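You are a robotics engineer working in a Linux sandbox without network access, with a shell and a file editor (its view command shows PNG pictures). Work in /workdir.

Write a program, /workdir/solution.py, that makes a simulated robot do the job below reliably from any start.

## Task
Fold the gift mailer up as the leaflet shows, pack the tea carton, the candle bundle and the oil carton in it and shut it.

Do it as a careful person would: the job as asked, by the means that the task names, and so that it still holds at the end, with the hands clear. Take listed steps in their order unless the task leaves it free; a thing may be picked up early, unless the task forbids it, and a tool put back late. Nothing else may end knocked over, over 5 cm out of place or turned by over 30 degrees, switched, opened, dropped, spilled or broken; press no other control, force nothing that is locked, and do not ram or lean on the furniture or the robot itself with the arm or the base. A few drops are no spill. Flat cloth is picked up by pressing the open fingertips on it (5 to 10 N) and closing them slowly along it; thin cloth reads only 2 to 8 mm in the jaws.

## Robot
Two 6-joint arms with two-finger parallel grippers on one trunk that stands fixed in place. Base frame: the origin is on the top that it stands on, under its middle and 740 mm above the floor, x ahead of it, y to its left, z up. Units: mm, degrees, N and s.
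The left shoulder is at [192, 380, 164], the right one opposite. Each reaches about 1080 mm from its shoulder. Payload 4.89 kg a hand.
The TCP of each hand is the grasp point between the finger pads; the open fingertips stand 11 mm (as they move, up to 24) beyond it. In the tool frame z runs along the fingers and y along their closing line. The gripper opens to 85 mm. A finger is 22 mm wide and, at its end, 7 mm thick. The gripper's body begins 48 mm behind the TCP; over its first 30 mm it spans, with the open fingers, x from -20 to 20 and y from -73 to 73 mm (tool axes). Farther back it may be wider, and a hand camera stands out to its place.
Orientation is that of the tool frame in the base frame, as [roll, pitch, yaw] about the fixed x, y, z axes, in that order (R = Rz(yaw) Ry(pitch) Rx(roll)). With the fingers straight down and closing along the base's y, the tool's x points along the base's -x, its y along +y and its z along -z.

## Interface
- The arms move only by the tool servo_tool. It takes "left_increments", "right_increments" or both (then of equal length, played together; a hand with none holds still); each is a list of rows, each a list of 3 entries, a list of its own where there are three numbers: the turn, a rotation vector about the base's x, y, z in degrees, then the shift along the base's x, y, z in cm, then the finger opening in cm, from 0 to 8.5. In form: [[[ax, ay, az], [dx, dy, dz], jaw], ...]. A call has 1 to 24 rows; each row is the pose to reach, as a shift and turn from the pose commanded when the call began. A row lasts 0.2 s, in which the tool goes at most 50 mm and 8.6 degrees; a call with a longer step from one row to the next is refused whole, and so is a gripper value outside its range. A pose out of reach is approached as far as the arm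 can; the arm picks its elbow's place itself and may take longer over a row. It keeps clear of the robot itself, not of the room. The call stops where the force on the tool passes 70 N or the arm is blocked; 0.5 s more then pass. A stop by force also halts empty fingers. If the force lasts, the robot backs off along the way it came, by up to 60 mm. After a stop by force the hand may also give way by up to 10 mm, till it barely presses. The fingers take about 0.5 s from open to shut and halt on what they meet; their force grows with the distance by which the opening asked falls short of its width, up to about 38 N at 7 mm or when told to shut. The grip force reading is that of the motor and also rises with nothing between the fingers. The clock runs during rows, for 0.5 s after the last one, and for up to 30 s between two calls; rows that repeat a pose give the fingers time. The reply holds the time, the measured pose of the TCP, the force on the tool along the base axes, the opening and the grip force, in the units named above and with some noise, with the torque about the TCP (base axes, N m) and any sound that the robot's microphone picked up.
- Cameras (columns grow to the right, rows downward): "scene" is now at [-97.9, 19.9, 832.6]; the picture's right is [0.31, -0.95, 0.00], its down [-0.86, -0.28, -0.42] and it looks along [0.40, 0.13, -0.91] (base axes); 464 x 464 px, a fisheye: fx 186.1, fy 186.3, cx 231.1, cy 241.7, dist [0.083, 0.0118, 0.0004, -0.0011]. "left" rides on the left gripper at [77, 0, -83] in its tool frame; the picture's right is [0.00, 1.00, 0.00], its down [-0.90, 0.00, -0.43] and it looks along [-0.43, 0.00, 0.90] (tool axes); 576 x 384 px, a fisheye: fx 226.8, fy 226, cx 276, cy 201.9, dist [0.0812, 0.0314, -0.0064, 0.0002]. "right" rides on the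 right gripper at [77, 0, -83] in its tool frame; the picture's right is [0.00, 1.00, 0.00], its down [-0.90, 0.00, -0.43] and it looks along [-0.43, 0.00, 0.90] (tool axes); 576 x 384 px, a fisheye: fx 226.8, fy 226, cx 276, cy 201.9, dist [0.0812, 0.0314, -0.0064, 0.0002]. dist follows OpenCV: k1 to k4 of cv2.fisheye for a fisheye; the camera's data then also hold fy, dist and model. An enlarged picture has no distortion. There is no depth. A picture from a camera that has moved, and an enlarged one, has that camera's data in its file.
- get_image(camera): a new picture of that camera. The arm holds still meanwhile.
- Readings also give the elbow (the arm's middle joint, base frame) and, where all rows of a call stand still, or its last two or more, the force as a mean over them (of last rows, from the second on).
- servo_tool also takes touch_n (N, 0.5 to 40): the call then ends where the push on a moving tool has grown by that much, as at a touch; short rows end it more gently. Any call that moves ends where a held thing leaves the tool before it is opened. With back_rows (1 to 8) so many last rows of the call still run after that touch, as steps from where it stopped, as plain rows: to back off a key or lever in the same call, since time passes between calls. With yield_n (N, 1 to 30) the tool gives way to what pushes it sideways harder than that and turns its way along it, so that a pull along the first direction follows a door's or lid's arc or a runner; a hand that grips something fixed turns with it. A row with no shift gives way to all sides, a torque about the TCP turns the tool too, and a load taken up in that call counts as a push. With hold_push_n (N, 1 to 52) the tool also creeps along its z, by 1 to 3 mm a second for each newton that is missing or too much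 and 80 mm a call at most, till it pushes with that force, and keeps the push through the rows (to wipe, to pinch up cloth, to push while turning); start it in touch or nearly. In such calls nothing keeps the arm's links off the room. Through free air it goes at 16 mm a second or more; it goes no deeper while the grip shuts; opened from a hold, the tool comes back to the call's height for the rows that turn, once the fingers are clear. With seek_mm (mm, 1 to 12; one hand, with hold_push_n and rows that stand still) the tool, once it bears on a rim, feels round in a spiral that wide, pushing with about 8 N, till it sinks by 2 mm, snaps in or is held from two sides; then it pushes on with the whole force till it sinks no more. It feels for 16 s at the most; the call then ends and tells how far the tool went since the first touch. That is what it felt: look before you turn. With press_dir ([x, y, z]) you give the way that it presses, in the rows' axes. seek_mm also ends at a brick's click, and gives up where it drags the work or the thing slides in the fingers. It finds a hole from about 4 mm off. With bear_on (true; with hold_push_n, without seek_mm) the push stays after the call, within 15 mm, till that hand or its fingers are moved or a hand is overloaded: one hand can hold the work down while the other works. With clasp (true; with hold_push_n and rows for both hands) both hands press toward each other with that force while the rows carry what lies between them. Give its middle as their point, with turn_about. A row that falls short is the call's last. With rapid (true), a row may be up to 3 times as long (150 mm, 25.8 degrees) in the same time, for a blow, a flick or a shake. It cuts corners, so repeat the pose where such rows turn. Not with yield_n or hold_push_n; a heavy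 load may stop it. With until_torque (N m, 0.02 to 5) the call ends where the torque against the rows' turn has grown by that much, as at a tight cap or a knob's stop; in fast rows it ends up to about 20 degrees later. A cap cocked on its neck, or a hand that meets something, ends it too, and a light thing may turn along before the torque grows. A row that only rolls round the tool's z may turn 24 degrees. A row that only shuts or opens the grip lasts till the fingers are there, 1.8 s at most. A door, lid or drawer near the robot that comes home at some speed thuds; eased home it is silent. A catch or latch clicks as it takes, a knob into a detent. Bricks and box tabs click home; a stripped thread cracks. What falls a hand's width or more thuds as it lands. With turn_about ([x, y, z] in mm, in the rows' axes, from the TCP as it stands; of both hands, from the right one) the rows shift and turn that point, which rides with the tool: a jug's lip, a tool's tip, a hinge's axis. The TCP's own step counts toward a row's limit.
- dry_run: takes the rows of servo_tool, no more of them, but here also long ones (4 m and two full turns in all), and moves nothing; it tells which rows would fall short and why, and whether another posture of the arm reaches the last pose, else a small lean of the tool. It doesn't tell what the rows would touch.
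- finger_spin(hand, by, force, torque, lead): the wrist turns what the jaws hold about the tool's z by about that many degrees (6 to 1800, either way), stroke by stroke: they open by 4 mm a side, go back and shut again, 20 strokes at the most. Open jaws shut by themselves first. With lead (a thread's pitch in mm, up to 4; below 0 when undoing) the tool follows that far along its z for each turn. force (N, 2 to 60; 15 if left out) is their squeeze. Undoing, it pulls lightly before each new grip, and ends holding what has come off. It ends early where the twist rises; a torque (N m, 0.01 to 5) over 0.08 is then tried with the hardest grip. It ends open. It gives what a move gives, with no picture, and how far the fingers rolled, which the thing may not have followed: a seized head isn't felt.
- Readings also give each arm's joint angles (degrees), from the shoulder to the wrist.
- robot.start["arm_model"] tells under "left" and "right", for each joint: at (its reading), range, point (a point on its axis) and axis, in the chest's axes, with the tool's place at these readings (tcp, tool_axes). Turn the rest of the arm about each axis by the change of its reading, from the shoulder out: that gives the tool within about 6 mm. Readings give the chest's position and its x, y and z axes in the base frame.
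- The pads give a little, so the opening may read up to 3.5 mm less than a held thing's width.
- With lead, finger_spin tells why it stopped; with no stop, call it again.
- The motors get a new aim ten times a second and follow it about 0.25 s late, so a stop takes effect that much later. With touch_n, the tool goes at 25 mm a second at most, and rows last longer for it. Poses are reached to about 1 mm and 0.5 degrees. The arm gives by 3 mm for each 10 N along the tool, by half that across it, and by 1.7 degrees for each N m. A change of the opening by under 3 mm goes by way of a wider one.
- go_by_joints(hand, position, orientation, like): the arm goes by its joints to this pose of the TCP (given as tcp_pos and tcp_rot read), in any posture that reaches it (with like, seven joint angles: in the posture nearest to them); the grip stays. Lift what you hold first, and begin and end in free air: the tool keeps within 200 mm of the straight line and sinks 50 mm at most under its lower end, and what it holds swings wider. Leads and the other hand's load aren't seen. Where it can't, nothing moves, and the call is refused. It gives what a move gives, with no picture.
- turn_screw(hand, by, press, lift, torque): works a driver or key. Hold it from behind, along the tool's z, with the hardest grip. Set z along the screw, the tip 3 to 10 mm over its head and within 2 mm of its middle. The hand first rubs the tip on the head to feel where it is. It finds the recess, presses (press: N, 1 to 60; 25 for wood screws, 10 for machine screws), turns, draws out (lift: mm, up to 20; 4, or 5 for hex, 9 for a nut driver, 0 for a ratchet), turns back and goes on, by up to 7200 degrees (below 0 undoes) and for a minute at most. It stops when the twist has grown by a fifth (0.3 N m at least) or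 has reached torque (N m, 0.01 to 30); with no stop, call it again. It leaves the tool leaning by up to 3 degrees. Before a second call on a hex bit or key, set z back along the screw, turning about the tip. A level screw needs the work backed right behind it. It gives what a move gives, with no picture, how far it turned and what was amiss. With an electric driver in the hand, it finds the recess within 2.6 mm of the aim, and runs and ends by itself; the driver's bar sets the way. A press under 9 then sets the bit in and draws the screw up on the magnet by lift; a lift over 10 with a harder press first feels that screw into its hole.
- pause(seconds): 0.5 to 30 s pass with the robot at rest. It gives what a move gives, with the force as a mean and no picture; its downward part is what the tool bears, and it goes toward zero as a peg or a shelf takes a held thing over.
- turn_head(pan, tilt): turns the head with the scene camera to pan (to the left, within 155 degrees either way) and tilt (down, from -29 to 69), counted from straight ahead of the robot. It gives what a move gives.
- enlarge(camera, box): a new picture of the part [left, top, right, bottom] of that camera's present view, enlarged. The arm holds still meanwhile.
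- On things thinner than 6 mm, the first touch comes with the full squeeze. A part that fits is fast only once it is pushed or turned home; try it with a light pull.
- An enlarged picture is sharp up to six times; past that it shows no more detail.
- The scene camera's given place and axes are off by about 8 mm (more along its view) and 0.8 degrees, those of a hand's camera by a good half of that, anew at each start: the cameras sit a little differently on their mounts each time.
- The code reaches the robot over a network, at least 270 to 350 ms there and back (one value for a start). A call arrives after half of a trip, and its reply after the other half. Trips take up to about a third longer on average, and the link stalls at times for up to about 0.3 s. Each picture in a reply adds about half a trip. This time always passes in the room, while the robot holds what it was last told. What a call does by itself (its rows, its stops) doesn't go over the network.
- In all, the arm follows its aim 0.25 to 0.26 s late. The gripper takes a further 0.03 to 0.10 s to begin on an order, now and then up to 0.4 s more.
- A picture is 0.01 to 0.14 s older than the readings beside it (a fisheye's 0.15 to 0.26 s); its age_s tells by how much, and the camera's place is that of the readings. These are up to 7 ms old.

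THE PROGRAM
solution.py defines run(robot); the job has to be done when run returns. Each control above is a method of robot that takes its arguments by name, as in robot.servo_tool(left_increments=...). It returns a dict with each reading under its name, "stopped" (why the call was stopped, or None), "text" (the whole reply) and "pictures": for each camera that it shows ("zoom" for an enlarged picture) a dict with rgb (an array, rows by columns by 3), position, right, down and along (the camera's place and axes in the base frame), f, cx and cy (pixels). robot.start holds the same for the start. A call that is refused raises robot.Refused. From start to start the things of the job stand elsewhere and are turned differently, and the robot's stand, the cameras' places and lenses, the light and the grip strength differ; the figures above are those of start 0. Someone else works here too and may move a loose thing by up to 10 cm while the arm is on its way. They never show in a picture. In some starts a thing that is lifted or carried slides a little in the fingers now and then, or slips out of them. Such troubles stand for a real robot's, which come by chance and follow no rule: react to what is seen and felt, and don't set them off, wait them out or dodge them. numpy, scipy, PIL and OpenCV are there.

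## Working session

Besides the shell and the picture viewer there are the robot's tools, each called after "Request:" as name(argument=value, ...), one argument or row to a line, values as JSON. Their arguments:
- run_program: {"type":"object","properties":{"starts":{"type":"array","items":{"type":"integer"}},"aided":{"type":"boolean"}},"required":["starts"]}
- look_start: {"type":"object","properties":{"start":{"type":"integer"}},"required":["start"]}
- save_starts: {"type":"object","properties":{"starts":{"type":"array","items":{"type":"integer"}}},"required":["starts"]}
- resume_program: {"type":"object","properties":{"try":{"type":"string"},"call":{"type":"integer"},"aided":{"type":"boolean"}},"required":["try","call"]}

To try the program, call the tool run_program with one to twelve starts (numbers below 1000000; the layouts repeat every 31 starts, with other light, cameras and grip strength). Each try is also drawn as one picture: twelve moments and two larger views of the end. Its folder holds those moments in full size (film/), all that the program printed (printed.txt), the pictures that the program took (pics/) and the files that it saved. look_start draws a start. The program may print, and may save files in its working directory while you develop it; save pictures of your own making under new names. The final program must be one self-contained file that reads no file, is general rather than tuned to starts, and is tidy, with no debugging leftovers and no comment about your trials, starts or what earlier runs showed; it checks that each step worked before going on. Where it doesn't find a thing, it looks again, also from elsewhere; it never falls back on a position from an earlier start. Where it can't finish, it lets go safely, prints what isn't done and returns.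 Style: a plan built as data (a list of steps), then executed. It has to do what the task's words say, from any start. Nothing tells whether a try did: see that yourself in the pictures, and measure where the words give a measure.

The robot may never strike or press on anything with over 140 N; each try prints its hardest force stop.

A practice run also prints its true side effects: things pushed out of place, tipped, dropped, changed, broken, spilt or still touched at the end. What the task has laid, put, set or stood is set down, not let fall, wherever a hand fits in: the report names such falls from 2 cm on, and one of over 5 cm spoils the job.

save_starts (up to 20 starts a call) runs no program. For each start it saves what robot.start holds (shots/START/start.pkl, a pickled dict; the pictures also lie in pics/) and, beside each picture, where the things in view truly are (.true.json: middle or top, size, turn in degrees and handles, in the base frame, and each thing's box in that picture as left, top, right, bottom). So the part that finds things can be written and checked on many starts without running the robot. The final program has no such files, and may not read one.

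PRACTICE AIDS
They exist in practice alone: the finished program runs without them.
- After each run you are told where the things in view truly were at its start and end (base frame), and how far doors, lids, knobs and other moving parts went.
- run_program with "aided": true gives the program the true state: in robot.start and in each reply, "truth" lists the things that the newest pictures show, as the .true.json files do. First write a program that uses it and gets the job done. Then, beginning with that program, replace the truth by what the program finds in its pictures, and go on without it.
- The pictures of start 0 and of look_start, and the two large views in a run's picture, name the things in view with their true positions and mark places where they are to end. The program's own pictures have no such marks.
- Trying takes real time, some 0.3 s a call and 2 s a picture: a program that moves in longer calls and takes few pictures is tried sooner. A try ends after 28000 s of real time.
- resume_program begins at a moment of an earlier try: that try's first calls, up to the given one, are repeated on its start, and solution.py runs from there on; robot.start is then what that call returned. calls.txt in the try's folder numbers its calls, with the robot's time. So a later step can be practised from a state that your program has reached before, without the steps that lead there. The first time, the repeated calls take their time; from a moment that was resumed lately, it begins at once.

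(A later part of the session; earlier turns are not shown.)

```bash
cd /workdir; cat src/b_see.py; cat dev/data.py dev/vt.py /tmp/t1.py
```

```text
# ---------------------------------------------------------------- pictures

def blur(image, sigma):
    return cv2.GaussianBlur(image, (0, 0), sigma)


def sample(image, pixels):
    """The image's values at these pixels, and 0 outside it."""
    grid = pixels.reshape(-1, pixels.shape[-2], 2).astype(np.float32)
    values = cv2.remap(image, grid[..., 0], grid[..., 1], cv2.INTER_LINEAR)
    return values.reshape(pixels.shape[:-1] + image.shape[2:])


class View:
    """A picture with its camera; fix is the shift and turn that correct the camera's given place."""

    def __init__(self, picture, fix=np.zeros(6)):
        self.picture, self.rgb = picture, np.asarray(picture['rgb'], np.float32)
        self.correct(fix)

    def correct(self, fix):
        axes = np.array([self.picture[name] for name in ('right', 'down', 'along')], float).T
        self.eye, self.axes = np.array(self.picture['position']) + axes @ fix[:3], axes @ turn(fix[3:])
        return self

    def pixels(self, points):
        camera = self.picture
        x, y, z = np.moveaxis((points - self.eye) @ self.axes, -1, 0)
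        if camera.get('model') == 'fisheye':
            radius = np.hypot(x, y) + 1e-9
            angle = np.arctan2(radius, z)
            scale = angle * np.polyval([*camera['dist'][::-1], 1], angle ** 2) / radius
        else:
            scale = 1 / np.maximum(z, 1e-3)
        return np.stack([camera['cx'] + camera['f'] * x * scale,
                         camera['cy'] + camera.get('fy', camera['f']) * y * scale], -1)

    def sort_colours(self):
        """Card is less saturated than wood; what is not brown at all is robot or goods, and tells nothing."""
        logs = np.log(blur(self.rgb, 0.6) + 8)
        self.light, self.tint = logs[..., 1], logs[..., 2] - logs[..., 0]
        wood = np.percentile(self.tint[self.rgb[..., 0] > 40], 25)
        foreign = (self.tint > wood + 0.66) | (logs[..., 1] > logs[..., 0])
        foreign = cv2.morphologyEx(foreign.astype(np.uint8), cv2.MORPH_OPEN, np.ones((4, 4)))
        self.open = 1 - cv2.dilate(foreign, np.ones((5, 5))).astype(np.float32)
        return self


def fingertips_seen(view, tip, R):
    """Where the shut fingertips at tip show in the picture, as a point beside the expected one, or None."""
    ray = (tip - view.eye) / norm(tip - view.eye)
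    ahead = R[:, 2] - ray * (ray @ R[:, 2])
    ahead /= norm(ahead)
    across = np.cross(ray, ahead)
    steps = np.arange(-50, 50.1, 0.25)
    grid = tip + steps[:, None, None] * ahead + steps[:, None] * across
    brown = sample(view.rgb[..., 0] - view.rgb[..., 2], view.pixels(grid))
    grey = (brown < 0.45 * np.percentile(brown, 70)).astype(np.uint8)
    count, labels, stats, _ = cv2.connectedComponentsWithStats(cv2.morphologyEx(grey, cv2.MORPH_OPEN, np.ones((9, 9))))
    if count < 2:
        return None
    hand = labels == 1 + stats[1:, cv2.CC_STAT_AREA].argmax()
    end = steps[hand.sum(1) > 20][-1:]
    if not len(end) or abs(end[0]) > 38:
        return None
    rows = hand[(steps > end - 18) & (steps < end - 8)]
    low, high = steps[rows.argmax(1)], steps[::-1][rows[:, ::-1].argmax(1)]
    if not 15 < np.mean(high - low) < 36:
        return None
    corner = norm(vec(9, 6) * (ahead @ R[:, :2]), None)
    return tip + ahead * (end[0] - corner) + across * np.mean(low + high) / 2


def camera_fix(sightings):
    """The correction of a camera that best explains where it saw known points: (view, point, pixel)."""
    def misfit(fix):
        errors = [(view.correct(fix).pixels(point) - pixel) * norm(point - view.eye) / view.picture['f']
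                  for view, point, pixel in sightings]
        return np.concatenate(errors + [fix / (6, 6, 9, 0.6, 0.6, 0.6) * 0.5])

    result = least_squares(misfit, least_squares(misfit, np.zeros(6), loss='soft_l1').x, loss='cauchy', f_scale=1.5)
    return result.x, norm(result.fun[:-6].reshape(-1, 2), 1)


class Shape:
    """The mailer in one pose, as one view should show it."""

    def __init__(self, view, frame, angles):
        self.frame, self.angles = frame, angles
        self.places = panel_places(frame, angles)
        R, t = (np.array(column)[MARK_PANEL] for column in zip(*self.places.values()))
        points = np.einsum('nij,nj->ni', R, MARK_PLACE) + t
        self.points = points + R[..., 2] * np.sign(np.sum((view.eye - points) * R[..., 2], 1))[:, None] * CARD / 2
        self.ways = np.einsum('nij,nj->ni', R, MARK_WAY)
        self.pixels = view.pixels(self.points)
        along = view.pixels(self.points + self.ways) - self.pixels
        self.scale = norm(along, 1) + 1e-9
        self.along = along / self.scale[:, None]
        self.across = self.along[:, ::-1] * (1, -1)
        beside = np.cross(self.points - view.eye, self.ways)
        beside /= norm(beside, 1)[:, None] + 1e-9
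        self.beside = beside * np.sign(np.sum((view.pixels(self.points + beside) - self.pixels) * self.across, 1))[:, None]
        here, before, after = np.split(self.depths(view.eye, np.vstack(
            [self.points, self.points - 4 * self.beside, self.points + 4 * self.beside])), 3)
        self.shown = (here > 0.994) & (self.scale > 0.3 * self.scale.max())
        self.rim = np.isfinite(after) * 1. - np.isfinite(before)

    def depths(self, eye, points):
        """How far along the way from the eye to each point the first panel is met, as a share of that way."""
        nearest = np.full(len(points), np.inf)
        for name, (R, t) in self.places.items():
            start, rays = (eye - t) @ R, (points - eye) @ R
            share = -start[2] / np.where(abs(rays[:, 2]) < 1e-6, 1e-6, rays[:, 2])
            corners = np.array(PANELS[name].outline)
            sides = np.roll(corners, -1, 0) - corners
            to = start[:2] + rays[:, None, :2] * share[:, None, None] - corners
            inside = (sides[:, 0] * to[..., 1] - sides[:, 1] * to[..., 0] > -norm(sides, 1)).all(1)
            nearest = np.where(inside, np.minimum(nearest, share), nearest)
        return nearest

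    def evidence(self, view, offsets):
        """For each mark and each offset across it (in pixels) how much the picture shows that edge, from 0 to 1."""
        spread = np.linspace(-5, 5, 5)[:, None] * self.scale[:, None, None, None] * self.along[:, None, None]
        grid = self.pixels[:, None, None] + offsets[:, None, None] * self.across[:, None, None] + spread
        grid = grid.reshape(len(grid), -1, 2)

        def profile(image, shift=0.):
            return sample(image, grid + shift * self.across[:, None]).reshape(len(grid), -1, 5).mean(-1)

        def strength(value, half):
            return value ** 2 / (value ** 2 + half ** 2)

        before, after = profile(view.light, -2), profile(view.light, 2)
        line = np.maximum(0, (before + after) / 2 - profile(view.light))
        edge = strength(np.hypot(0.5 * (after - before), 1.5 * line), 0.06)
        rim = strength(np.maximum(0, (profile(view.tint, 1.2) - profile(view.tint, -1.2)) * self.rim[:, None]), 0.13)
        known = (profile(view.open) > 0.99) * self.shown[:, None]
        return np.where(self.rim[:, None] != 0, 0.75 * rim + 0.25 * edge, edge), known

    def merit(self, view):
        """For each mark how much it speaks for this pose (above 0) or against it."""
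        seen, known = self.evidence(view, vec(-1, 0, 1))
        return (seen.max(1) - 0.33) * known.all(1) * np.where(self.rim != 0, 1, 0.6)

    def motions(self):
        """How each mark moves with x, y, yaw and each hinge angle."""
        columns = [np.tile(axis, (len(self.points), 1)) for axis in (X, Y)]
        columns.append(np.cross(Z, self.points - self.frame.c) * math.radians(1))
        for name, hangs in zip(NAMES[1:], MARK_HANGS[1:]):
            (R, t), panel = self.places[name], PANELS[name]
            arms = self.points - t - R @ toward(panel.heading) * panel.hinge
            columns.append(np.cross(R @ toward(panel.heading - 90), arms) * hangs[:, None] * math.radians(1))
        return np.stack(columns, -1)


def fit_shape(view, frame, angles, play):
    """Draw the mailer's edges onto those in the picture; play is how far each hinge may be off."""
    start = np.r_[frame.row, [angles[name] for name in NAMES[1:]]]
    stiffness = 1 / np.r_[15, 15, 8, [play[name] for name in NAMES[1:]]] ** 2
    state = start.copy()
    for blur_px in (5, 4, 3, 2, 1.4, 1, 1, 0):
        shape = Shape(view, Frame(*state[:3]), dict(zip(NAMES[1:], state[3:])))
        if not blur_px:
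            return shape
        offsets = np.linspace(-3.2, 3.2, 25) * blur_px
        seen, known = shape.evidence(view, offsets)
        per_mm = np.sum((view.pixels(shape.points + shape.beside) - shape.pixels) * shape.across, 1)
        slopes = np.einsum('ni,nij->nj', shape.beside, shape.motions()) * per_mm[:, None]
        change = np.zeros(len(state))
        for _ in range(4):
            odds = seen ** 3 * known * np.exp(-0.5 * ((offsets - (slopes @ change)[:, None]) / blur_px) ** 2)
            total = odds.sum(1) + 1e-9
            weights = total / (total + 1 / blur_px) * np.where(shape.rim != 0, 1, 0.4) / (1 + blur_px ** 2)
            normal = slopes.T @ (slopes * weights[:, None]) + np.diag(stiffness)
            change = np.linalg.solve(normal, slopes.T @ (weights * (odds @ offsets) / total) + stiffness * (start - state))
        state += change


def search_shape(view, frame, angles, xs, ys, yaws, count=4):
    """The few places among these where the mailer's outline fits best."""
    step = xs[1] - xs[0]
    shape = Shape(view, frame, angles)
    slope = np.dstack([cv2.Sobel(view.tint, cv2.CV_32F, *order) / 8 for order in ((1, 0), (0, 1))])
    slope *= (view.open / (norm(slope, 2) + 0.05))[..., None]
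    slope = blur(slope, max(0.7, 0.6 * step * np.median(shape.scale)))
    shifts = np.stack(np.meshgrid(xs, ys, [0.], indexing='ij'), -1).reshape(-1, 1, 3)
    found = []
    for yaw in yaws:
        shape = Shape(view, Frame(*frame.c[:2], yaw), angles)
        use = np.flatnonzero(shape.shown * shape.rim)
        use = use[::1 + len(use) // 100]
        pixels = view.pixels(shape.points[use] - frame.c + shifts)
        inward = view.pixels((shape.points + shape.beside * shape.rim[:, None])[use] - frame.c + shifts) - pixels
        scores = (np.sum(sample(slope, pixels) * inward, -1) / (norm(inward, -1) + 1e-9)).mean(1)
        found += [(scores[i], Frame(*shifts[i, 0, :2], yaw)) for i in np.argsort(-scores)[:count]]
    best = []
    for _, place in sorted(found, key=lambda item: -item[0]):
        if len(best) < count and not any(place.near(other, 25, 12) for other in best):
            best.append(place)
    return best

import glob,json,numpy as np,os
from PIL import Image
def load(path):
    p={k:(np.array(v) if isinstance(v,list) else v) for k,v in json.load(open(path[:-4]+'.json')).items()}
    p['rgb']=np.array(Image.open(path).convert('RGB')); p['path']=path; return p
def shots(run):
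    """(picture, snap) pairs, matched from the end"""
    d=f'/workdir/runs/{run}'; S=[json.load(open(f)) for f in sorted(glob.glob(d+'/snap_*.json'))]
    P=[f for f in sorted(glob.glob(d+'/pics/*.png')) if not os.path.basename(f).startswith('000')]
    kind=lambda s:'scene' if s['tag']=='wide' else ('left','right') if s['tag'] in('calib','hand') else 'zoom'
    out=[]
    for s in S[::-1]:
        while P and os.path.basename(P[-1])[4:-4] not in kind(s): P.pop()
        if P: out.append((load(P.pop()),s))
    return out[::-1]
import sys; sys.path.insert(0,'/workdir/dev')
from data import *
exec(open('/workdir/src/a_base.py').read()+open('/workdir/src/b_see.py').read())
TN={'front wall':'front','back wall':'back','tuck flap':'tuck','lid':'lid'}
for s in SIDES:
    for a,b in (('front ear',)*2,('back ear',)*2,('lid wing','wing'),('outer wall','outer'),('wall top','top'),('inner wall','inner')): TN[f'{s} {a}']=f'{s} {b}'
def truth(s,prev=None):
    A=dict(prev or {n:0. for n in NAMES[1:]}); F=None; cs=[]
    for t in s['truth']:
        n=t['name'].replace('gift mailer ','')
        if n=='gift mailer': F=Frame(*t['centre'][:2],t['yaw'])
        if n in TN: A[TN[n]]=t['now']; cs.append((TN[n],t))
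    if F is not None and cs:
        ys=[]
        for n,t in cs:
            if PANELS[n].parent=='floor' or n in('lid','tuck') or 'top' in n or 'inner' in n: ys.append(wrap(heading(t['axis'])-(PANELS[n].heading-90)-F.yaw))
        def res(x):
            pl=panel_places(Frame(*x),A); r=[x[:2]-F.c[:2],[(x[2]-F.yaw)]]
            for n,t in cs:
                R_,tt=pl[n]; P=PANELS[n]; d=R_.T@(np.array(t['pivot'])-tt); r.append([d@toward(P.heading)-P.hinge])
                if n in('front','back','lid','tuck'): r.append([d[0]])
                elif 'ear' not in n and 'wing' not in n: r.append([d[1]])
            return np.concatenate(r)
        F=Frame(*least_squares(res,F.row,loss='soft_l1').x)
    return F,A
def draw(view,shape,k=2):
    a=cv2.resize(view.picture['rgb'],None,fx=k,fy=k,interpolation=cv2.INTER_CUBIC); m=shape.merit(view)
    a[cv2.resize(view.open,None,fx=k,fy=k)<0.5]//=2
    for p,al,sh,rim,mm,sc in zip(shape.pixels,shape.along,shape.shown,shape.rim,m,shape.scale):
        if sh:
            q=[tuple(np.round((((p+al*s*sc*3)+0.5)*k-0.5)*16).astype(int)) for s in(-1,1)]
            cv2.line(a,*q,(255,0,0) if mm<0 else (0,255,0) if rim else (0,200,255),1,cv2.LINE_AA,4)
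    return a
def tippose(s,h):
    T=np.array(s['read'][h+'_tcp_pos']); Rr=Rotation.from_euler('xyz',s['read'][h+'_tcp_rot'],degrees=True).as_matrix(); return T+Rr[:,2]*23.9,Rr
def calib(D,verbose=True):
    S=[]
    for p,s in D:
        if s['tag'].startswith('finger'):
            v=View(p); tip,Rr=tippose(s,s['tag'].split()[1]); q=fingertips_seen(v,tip,Rr)
            if q is None: print('miss'); continue
            S.append((v,tip,v.pixels(q)))
    fix,res=camera_fix(S)
    if verbose: print('fix',fix.round(2),'res',res.round(1))
    return fix
PLAY={n:6. for n in NAMES[1:]}
import sys,time; sys.path.insert(0,'/workdir/dev')
from vt import *
ims=[]
for r in ('066_start5','066_start9','066_start13'):
    D=shots(r); fix=calib(D)
    p,s=D[0]; F,A=truth(s); v=View(p,fix).sort_colours(); t=time.time()
    c=search_shape(v,Frame(200,100,0),A,np.arange(-20,460,10.),np.arange(-400,520,10.),np.arange(0,360,4)); print([x.row for x in c],F.row,time.time()-t)
    p,s=D[1]; v=View(p,fix).sort_colours(); t=time.time()
    sh=fit_shape(v,c[0],A,{n:0.1 for n in PLAY}); print((sh.frame.row-F.row).round(2),sh.merit(v).sum(),time.time()-t); ims.append(draw(v,sh))
Image.fromarray(np.hstack(ims[:2])).save('/tmp/s.png')
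```

```bash
cd /workdir; cat dev/lib1.py dev/ops.py
```

```text
import numpy as np, json, math, re
from scipy.spatial.transform import Rotation as Rot
HANDS=('left','right')
def vec(*a): return np.array(a,float)
def unit(v): v=np.asarray(v,float); return v/np.linalg.norm(v)
def rot(axis,deg): return Rot.from_rotvec(unit(axis)*np.radians(deg)).as_matrix()
def cos(a): return math.cos(math.radians(a))
def sin(a): return math.sin(math.radians(a))
def hdg(a): return vec(cos(a),sin(a),0)
X,Y,Z=np.eye(3)
def aim(cam,lean=0,to=0):
    """tool pointing down, its camera toward the heading cam, then leaned so that the wrist goes toward the heading to"""
    x=hdg(cam); return rot(hdg(to+90),lean)@np.column_stack([x,np.cross(-Z,x),-Z])
def tiplen(g): return float(np.interp(g,[0,10,20,30,45,60,72,85],[23.9,24.1,24.0,23.4,21.7,19.0,15.7,11]))
def split(h,p,R):
    """tilt (rotation vector) and camera heading, unwrapped away from the wrist's end stop"""
    ax=np.cross(-Z,R[:,2]); n=np.linalg.norm(ax); t=ax/max(n,1e-9)*math.degrees(math.atan2(n,-R[2,2]))
    x=Rot.from_rotvec(-t,degrees=True).apply(R[:,0]); side=1 if h=='left' else -1
    w=p-R[:,2]*266-vec(60,420*side,0); stop=math.degrees(math.atan2(w[1],w[0])+side*math.asin(min(1,134/math.hypot(w[0],w[1]))))
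    return t,stop+(math.degrees(math.atan2(x[1],x[0]))-stop)%360
class Rig:
    def __init__(s,robot):
        s.robot=robot; s.r=robot.start; s.p={}; s.R={}; s.g={}; s.T={}; s.n=0; s.keep=False
        for h in HANDS: s.sync(h); s.g[h]=min(85.,max(0.,s.r[h+'_finger_gap']))
        s.note(s.r)
    def note(s,r):
        s.n+=1
        for t in r.get('truth') or []: s.T[t['name'].replace('gift mailer ','')]=dict(t,n=s.n)
    def meas(s,h): return np.array(s.r[h+'_tcp_pos'],float),Rot.from_euler('xyz',s.r[h+'_tcp_rot'],degrees=True).as_matrix()
    def sync(s,h): s.p[h],s.R[h]=s.meas(h)
    def force(s,h): return np.array(s.r[h+'_wrist_force'])
    def play(s,paths,**opt):
        n=max(len(v) for v in paths.values())
        for a in range(0,n,24):
            args={}; last={}; s.done=a
            for h,path in paths.items():
                seg=[path[min(i,len(path)-1)] for i in range(a,min(n,a+24))]
                args[h+'_increments']=[[[round(float(x),3) for x in Rot.from_matrix(R@s.R[h].T).as_rotvec(degrees=True)],[round(float(x),3) for x in (p-s.p[h])/10],round(float(g)/10,3)] for p,R,g in seg]
                last[h]=seg[-1]
            s.r=s.robot.servo_tool(**args,**opt); s.note(s.r)
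            for h in paths: s.p[h],s.R[h],s.g[h]=last[h]
            for k,v in s.r.items():
                if 'out of reach' in k: print('SHORT',k,v)
            if s.r['stopped']:
                print('STOP',s.r['stopped'][:150])
                for h in paths: s.sync(h)
                if 'passed its limit' in s.r['stopped']: s.log('stop'); raise Abort('force')
                return s.r['stopped']
        for h in paths:
            if 'hold_push_n' in opt: s.p[h]=s.meas(h)[0]
            elif np.linalg.norm(s.force(h))<1.2: s.sync(h)
    def here(s,h): return (s.p[h]+s.R[h][:,2]*tiplen(s.g[h]),s.R[h],s.g[h])
    def line(s,h,keys,step=45,turn=8):
        """keys: (point, R, gap); the point is the middle between the fingertips"""
        out=[]; p0,R0,g0=s.here(h); t0,c0=split(h,p0,R0)
        for k in keys:
            p,R,g=k[:3]; st=k[3] if len(k)>3 else step
            p=np.asarray(p,float); t1,c1=split(h,p,R)
            n=max(1,math.ceil(np.linalg.norm((p-R[:,2]*24)-(p0-R0[:,2]*24))/46),math.ceil(np.linalg.norm(p-p0)/st-1e-6),math.ceil(math.hypot(np.linalg.norm(t1-t0),c1-c0)/turn+abs(c1-c0)*np.linalg.norm(t1-t0)/2000-1e-6),math.ceil(abs(g-g0)/30))
            for i in range(1,n+1):
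                f=i/n; Ri=Rot.from_rotvec(t0+(t1-t0)*f,degrees=True).as_matrix()@aim(c0+(c1-c0)*f); gi=g0+(g-g0)*f
                out.append((p0+(p-p0)*f-Ri[:,2]*tiplen(gi),Ri,gi))
            p0,R0,g0,t0,c0=p,R,g,t1,c1
        return out
    def go(s,h,*keys,step=45,turn=8,**opt):
        rows=s.line(h,keys,step,turn)
        while True:
            why=s.play({h:rows},**opt)
            if not why or 'left the tool' not in why or s.keep: return why
            k=s.done+int(re.search(r'row (\d+)',why).group(1))-1
            rows=rows[k:]; s.g[h]=s.r[h+'_finger_gap']
            p,Rr,gap=rows[0]; rows=s.line(h,[(p+Rr[:,2]*tiplen(gap),Rr,gap)])+rows[1:]
            if len(rows)<=1: return None
    def both(s,l,r,step=45,turn=8,**opt): return s.play({'left':s.line('left',l,step,turn),'right':s.line('right',r,step,turn)},**opt)
    def by(s,h,d,n=1,**opt):
        p,R,g=s.here(h); return s.go(h,*[(p+d*(i+1)/n,R,g) for i in range(n)],**opt)
    def press(s,h,F,d=-Z,bear=False,n=4,move=0*Z):
        opt=dict(hold_push_n=F,press_dir=[float(x) for x in d])
        if bear: opt['bear_on']=True
        return s.by(h,move,n,**opt)
    def tip(s,h):
        p,R=s.meas(h); return p+R[:,2]*tiplen(min(85,max(0,s.r[h+'_finger_gap'])))
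    def pic(s,c):
        r=s.robot.get_image(camera=c); s.note(r); return r['pictures'][c]
    def zoom(s,c,box):
        r=s.robot.enlarge(camera=c,box=box); s.note(r); return r['pictures']['zoom']
    def box(s):
        t=s.T['gift mailer']; yaw=t['yaw']
        P=[(s.T[n]['pivot'],q) for n,q in ()]
        return Frame(t['centre'][:2],yaw)
    def log(s,tag,B=None):
        o=f"[{s.n-1}] {tag} t={s.r['clock']}"
        for k in HANDS:
            t=s.tip(k); f=s.force(k)
            if B: t=B.inv(t); f=f@B.R
            o+=f" {k[0].upper()}:{','.join('%.1f'%x for x in t)} F({','.join('%.1f'%x for x in f)}) g{s.r[k+'_finger_gap']:.0f}"
        m=s.T['gift mailer']
        ab=lambda n:''.join(w[0] for w in n.replace('wing','Wing G').split()).upper()
        o+=f" | {m['centre'][0]:.0f},{m['centre'][1]:.0f},{m['centre'][2]:.0f} y{m['yaw']:.0f} t{m['tilt']} "+' '.join(f"{ab(n)}={t['now']:.0f}" for n,t in sorted(s.T.items()) if 'now' in t and t['n']==s.n and abs(t['now'])>0.5)
        txt=s.r['text']
        for w in ('click','thud','crack'):
            if w in txt: o+=' <<'+w+'>>'
        print(o)
class Frame:
    def __init__(s,c,yaw): s.c=vec(c[0],c[1],0); s.yaw=yaw; s.R=rot(Z,yaw)
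    def __call__(s,*p): return s.c+s.R@np.array(p if len(p)==3 else p[0],float)
    def inv(s,p): return (p-s.c)@s.R
    def key(s,p,R,g=0,*a): return (s(p),s.R@R,g)+a
    def d(s,*v): return s.R@vec(*v)
def edge(p,n,R,gap=0):
    """middle of the fingertips when their edge or corner foremost along n lies at p"""
    off=np.zeros(3)
    for ax,w in ((R[:,1],7+gap/2),(R[:,0],11)):
        if abs(ax@n)>0.02: off-=np.sign(ax@n)*w*ax
    return np.asarray(p,float)+off
def drop(R,gap=0):
    x,y,z=np.abs(R[2]); return 11*x+(3.5+gap/2)*y+3.5*(math.hypot(y,z)-z)
L,R='left','right'
class Abort(Exception): pass
def hold(g,h,B,p,cam,lean,to,F=40,via=(),then=None):
    Rh=aim(cam,lean,to); ph=vec(p[0],p[1],3+drop(Rh))
    keys=[B.key(ph+(0,0,120),Rh),B.key(ph+(0,0,22),Rh),B.key(ph+(0,0,4),Rh,0,12)]
    if then:
        Rh=aim(cam,*then[2:]); ph=vec(then[0],then[1],3+drop(Rh)); keys.append(B.key(ph+(0,0,4),Rh))
    g.go(h,*via,*keys)
    g.press(h,F,bear=True,n=4); g.log('hold',B)
    if abs(g.tip(h)[2]-ph[2])>4.5: raise Abort('hold')
def let_go(g,h,up=120):
    p,Rr,gap=g.here(h); g.go(h,(p+Z*20,Rr,gap,10),(p+Z*up,Rr,gap))
def crease(g,h,B,E,o,cam,Lf,top=48,F=9,via=()):
    """friction lift of the flat flap's edge E (box frame), o = outward heading, Lf = radius of the edge's path"""
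    O=hdg(o); V=aim(cam); P=vec(E[0],E[1],0)+O*12
    g.go(h,*via,B.key(P+Z*110,V),B.key(P+Z*22,V),B.key(P+Z*5,V,0,12))
    g.go(h,B.key(P+Z*2.0,V,0,4))
    g.press(h,3,n=6); g.log('table',B)
    d=(B.inv(g.tip(h))-P)@O+5+F/2.6
    for i in range(5):
        g.press(h,3,n=max(2,int(d/2)),move=B.d(*-O)*d); g.log('edge',B)
        f=g.force(h)@B.d(*O)
        if f>F-2.5: break
        d=min(4,(F-f)/2.2)
    c0=B.inv(g.here(h)[0])
    C=lambda t:c0+Z*Lf*sin(t)-O*Lf*(1-cos(t))
    g.go(h,*[B.key(C(t),V,0) for t in np.linspace(0,top,int(top/2.4)+1)[1:]],hold_push_n=F,press_dir=B.d(*(-O*cos(top/2)-Z*sin(top/2))).tolist()); g.log('lifted',B)
    g.go(h,B.key(C(top)+O*20+Z*8,V,0,8),B.key(c0+O*25+Z*35,V)); g.log('let go',B)
def on_panel(B,H,o,cam,t,r,a,step=12):
    O=hdg(o); n=-O*sin(t)+Z*cos(t); Ra=aim(cam,a,o)
    return B.key(edge(H+(O*cos(t)+Z*sin(t))*r-n*1.5,-O+Z*0.5 if t<=90 else n,Ra),Ra,0,step)
def at(B,o,cam,side,d,z,a,step=12,gap=0):
    """leading corner of the inner finger d outward along the heading o, z high, tool leaning outward by a"""
    O=hdg(o); Ra=aim(cam,a,o)
    return B.key(edge(O*d+hdg(o+90)*side+Z*z,-O+Z*0.5,Ra,gap),Ra,gap,step)
def front_wall(g,B):
    hold(g,L,B,(25,35),45,22,45,via=[((480,500,260),aim(180),0)])
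    o=-90; cam=180; u=-25
    crease(g,R,B,(u,-128),o,cam,67)
    H=vec(u,-61.5,1.5)
    g.go(R,at(B,o,cam,u,140,30,40),at(B,o,cam,u,135,13,40),at(B,o,cam,u,116,13,40)); g.log('under',B)
    for t,r,a in ((35,54,40),(70,52,40),(90,50,35),(110,48,25),(130,48,15),(150,48,10)):
        g.go(R,on_panel(B,H,o,cam,t,r,a)); g.log(f'push{t}',B)
    g.go(R,*[on_panel(B,H,o,cam,t,48,15) for t in (130,110,90,70)]); g.log('back',B)
    g.by(R,B.d(0,-20,60),2); g.log('off',B)
def pause(g,t): g.r=g.robot.pause(seconds=t); g.note(g.r)
def carry(g,h,B,G,cam=0,wall=80,turn=0):
    """pinch the front wall, slide the mailer from B to G"""
    V=aim(cam); v=-61.5-45*cos(wall); u=35*(1 if cam==0 else -1)
    g.go(h,B.key((u,v,130),V,45),B.key((u,v,90),V,45),B.key((u,v,36),V,45,25))
    g.go(h,B.key((u,-61.5,36),V,12,5),B.key((u,-61.5,36),V,0),B.key((u,-61.5,36),V,0),B.key((u,-61.5,36),V,0)); g.log('pinched',B)
    dy=(G.yaw-B.yaw+180-turn)%360-180+turn; n=max(1,int(abs(dy)/20))
    g.go(h,*[Frame(B.c+(G.c-B.c)*i/n,B.yaw+dy*i/n).key((u,-61.5,36),V,0,25) for i in range(1,n+1)],turn=6); g.log('carried',G)
    g.go(h,G.key((u,-63,36),V,12),G.key((u,v,36),V,45,4),G.key((u,v,40),V,45),G.key((u,v,130),V,45)); g.log('released',G)
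def overfold(g,h,B,o,cam,side,lean,r,target,dwell=5):
    O=hdg(o); H=O*61.5+hdg(o+90)*side+Z*1.5; t=target
    g.go(h,*[on_panel(B,H,o,cam,a,r,lean) for a in (100,115,130)],*[on_panel(B,H,o,cam,a,r,lean,2.5) for a in (140,150,t+3)])
    want=on_panel(B,H,o,cam,target,r,lean)[0]; n=B.d(*(-O*sin(target)+Z*cos(target)))
    for i in range(4):
        short=(want-g.tip(h))@n; g.log(f'over short {short:.1f}',B)
        if short<1 or np.linalg.norm(g.force(h))>35: break
        g.by(h,n*min(5,short*1.3),4)
    pause(g,dwell); g.log('dwell',B)
    g.go(h,*[on_panel(B,H,o,cam,a,r,lean) for a in (140,120,100,85)])
def back_wall(g,B):
    hold(g,L,B,(-35,-28),-90,18,180,then=(-35,-37,22,-135))
    o=90; cam=0; u=-20
    P=lambda t,r,a=45,st=25:at(B,o,cam,u,61.5+r*cos(t),1.5+r*sin(t),a,st)
    g.go(R,at(B,o,cam,u,345,120,45,45),at(B,o,cam,u,335,-30,45,30),at(B,o,cam,u,283,-30,45),*[P(t,222+t*0.15) for t in range(0,101,10)]); g.log('arc',B)
    g.go(R,*[P(t,237,45,40) for t in (90,75,60,45)],P(38,280,45,40),at(B,o,cam,u,280,20,50,40),*[at(B,o,cam,u,d,z,50,st) for d,z,st in ((170,20,40),(135,26,15),(110,38,15),(85,50,15),(63,54,15))]); g.log('in',B)
    overfold(g,R,B,o,cam,u,48,53,161)
    g.go(R,at(B,o,cam,u,120,35,50),at(B,o,cam,u,200,35,50,30),B.key((230,190,50),aim(cam,40,45),0),B.key((230,120,110),aim(cam,25,0),0)); g.log('off',B)
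def ear(g,h,B,su,sv,top=156,dwell=5):
    """su: side of the box, sv: -1 front, +1 back"""
    o=90-90*su; H=vec(94*su,61.5*sv,0)
    def pose(t):
        f=np.clip((60-t)/100,0,1); return aim(o+25*f*su,28+17*f,o+25*f*su) if sv>0 else aim(o+su*(min(t,130)-90),11 if 10<t<80 else 15,o+su*(min(t,130)-90))
    def K(t,z,off=0,r=45,st=12):
        d=vec(su*cos(t),-sv*sin(t),0); n=vec(-su*sin(t),-sv*cos(t),0); Ra=pose(t)
        p=edge(H+d*r-n*(1.5+off),n,Ra); p[2]=z+drop(Ra)
        return B.key(p,Ra,0,st)
    way=[K(0,70,0,100,45),K(-40,12,0,95,30),K(-42,8,12,80,20),K(-42,7,10,50)] if sv>0 else [K(-35,85,14,45,45),K(-35,7,12,45,30)]
    g.go(h,B.key((165*su,30 if sv>0 else 0,100),pose(90),0),*way); g.log('behind',B)
    g.go(h,*[K(t,z) for t,z in ((-30,7),(-15,7),(0,7),(15,9),(30,13),(50,17),(70,19))]); g.log('ear70',B)
    g.go(h,*[K(t,z) for t,z in ((90,19),(110,18),(130,17),(top,16))]); g.log('ear',B)
    pause(g,dwell); g.log('dwell',B)
    g.go(h,*[K(t,z) for t,z in ((140,12),(120,8),(100,6),(80,6))],B.key((135*su,15*sv,45),pose(90),0),B.key((160*su,25 if sv>0 else 0,100),pose(90),0)); g.log('off',B)
def square(g,h,B,su,skew=40):
    o=90-90*su; u=70*su; Ra=aim(o-skew*su,52,90-skew*su)
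    W=lambda uu,d,z,st=30:B.key(edge(vec(uu*su,d,z),-Y+Z*0.5,Ra),Ra,0,st)
    g.go(h,W(240,110,70,45),W(175,120,22),W(110,115,22),W(72,85,38),W(70,61,42,5)); g.log('BW pushed',B)
    g.go(h,W(72,85,38),W(110,115,22),W(175,120,22),W(240,110,70),B.key((230*su,0,140),aim(o-45*su,15,o),0))
    F=lambda d,z,st=30:at(B,-90,o,60*su,d,z,10,st)
    g.go(h,F(90,130,45),F(90,52),F(61,52,6)); g.log('FW pushed',B)
    g.go(h,F(90,52),F(90,130),B.key((230*su,0,140),aim(o-45*su,15,o),0)); g.log('squared',B)
def side_up(g,h,B,su,first=False):
    o=90-90*su; cam=-90; O=hdg(o)
    crease(g,h,B,(238.3*su,0),o,aim(cam),68,top=66)
    def Q(d,z,a,skew,st=20):
        Ra=aim(cam+skew*su*1.3,a,o+skew*su*1.3); return B.key(edge(O*d+Z*z,-O+Z*0.5,Ra),Ra,0,st)
    P=lambda t,r,a=40,st=20:Q(98.5+r*cos(t),1.5+r*sin(t),a,28*np.clip((90-t)/50,0,1),st)
    g.go(h,Q(252,40,40,28),Q(246,11,40,28,15),Q(232,12,40,28,6),P(11,126,40,8),P(18,120,40,12)); g.log('under',B)
    for ts in ((25,35,45),(55,65,75,85,95,105,112)):
        g.go(h,*[P(t,117+t*0.03) for t in ts]); g.log(f'arc{ts[-1]}',B)
    g.go(h,*[P(t,120,40,40) for t in (90,75,60,45)],Q(200,50,50,28,30)); g.log('out',B)
    if first: square(g,h,B,su); g.go(h,Q(230,60,50,28,40))
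    g.go(h,Q(185,18,50,28,30))
    g.go(h,Q(150,22,50,28),Q(125,36,48,22,15),Q(110,48,42,10,15),Q(99,58,35,0,15)); g.log('wall up',B)
def side_roll(g,h,B,su):
    o=90-90*su; cam=-90; O=hdg(o)
    def S(f,r,a,out,st=8):
        d=lambda t:O*cos(t)+Z*sin(t)
        c=O*97+Z*69.5+d(min(165,f-15))*7+d(f)*r+d(f-90)*5.5
        gap=min(75,max(0,(out-c@O)/cos(a)-3.5)); y=d(-a)
        return B.key(c+y*(gap/2+3.5),aim(cam,a,o),gap,st)
    g.go(h,at(B,o,cam,0,98,80,35,8),*[S(*k) for k in ((120,12,32,110),(135,12,30,112),(150,13,28,112),(165,15,27,110),(180,17,27,106),(195,20,27,103))]); g.log('roll195',B)
    g.go(h,*[S(*k) for k in ((210,26,24,102),(225,32,16,101),(240,40,8,101),(255,45,3,101))]); g.log('roll255',B)
    V=aim(cam,28,-90); c=O*95+Y*20+Z*26
    g.go(h,B.key(O*90+Z*26,aim(cam),25),B.key(c-O*5,V,25)); g.log('leaned',B)
    for i in range(2):
        g.go(h,B.key(c,V,14,2),B.key(c,V,0),B.key(c,V,0),B.key(c,V,0)); g.log('squeezed',B)
        if 'click' in g.r['text']: print(g.r['heard'])
        g.go(h,B.key(c,V,8),B.key(c,V,8)); g.log('light',B)
        for F in (20,28,36,45):
            g.press(h,F,n=6); g.log(f'press{F}',B)
            if 'click' in g.r['text']: print(g.r['heard']); break
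        else: continue
        break
    p=g.here(h)[0]
    g.go(h,(p+Z*4,B.R@V,30),(p+Z*4,B.R@V,30),(p+Z*90,B.R@V,30)); g.log('open',B)
```

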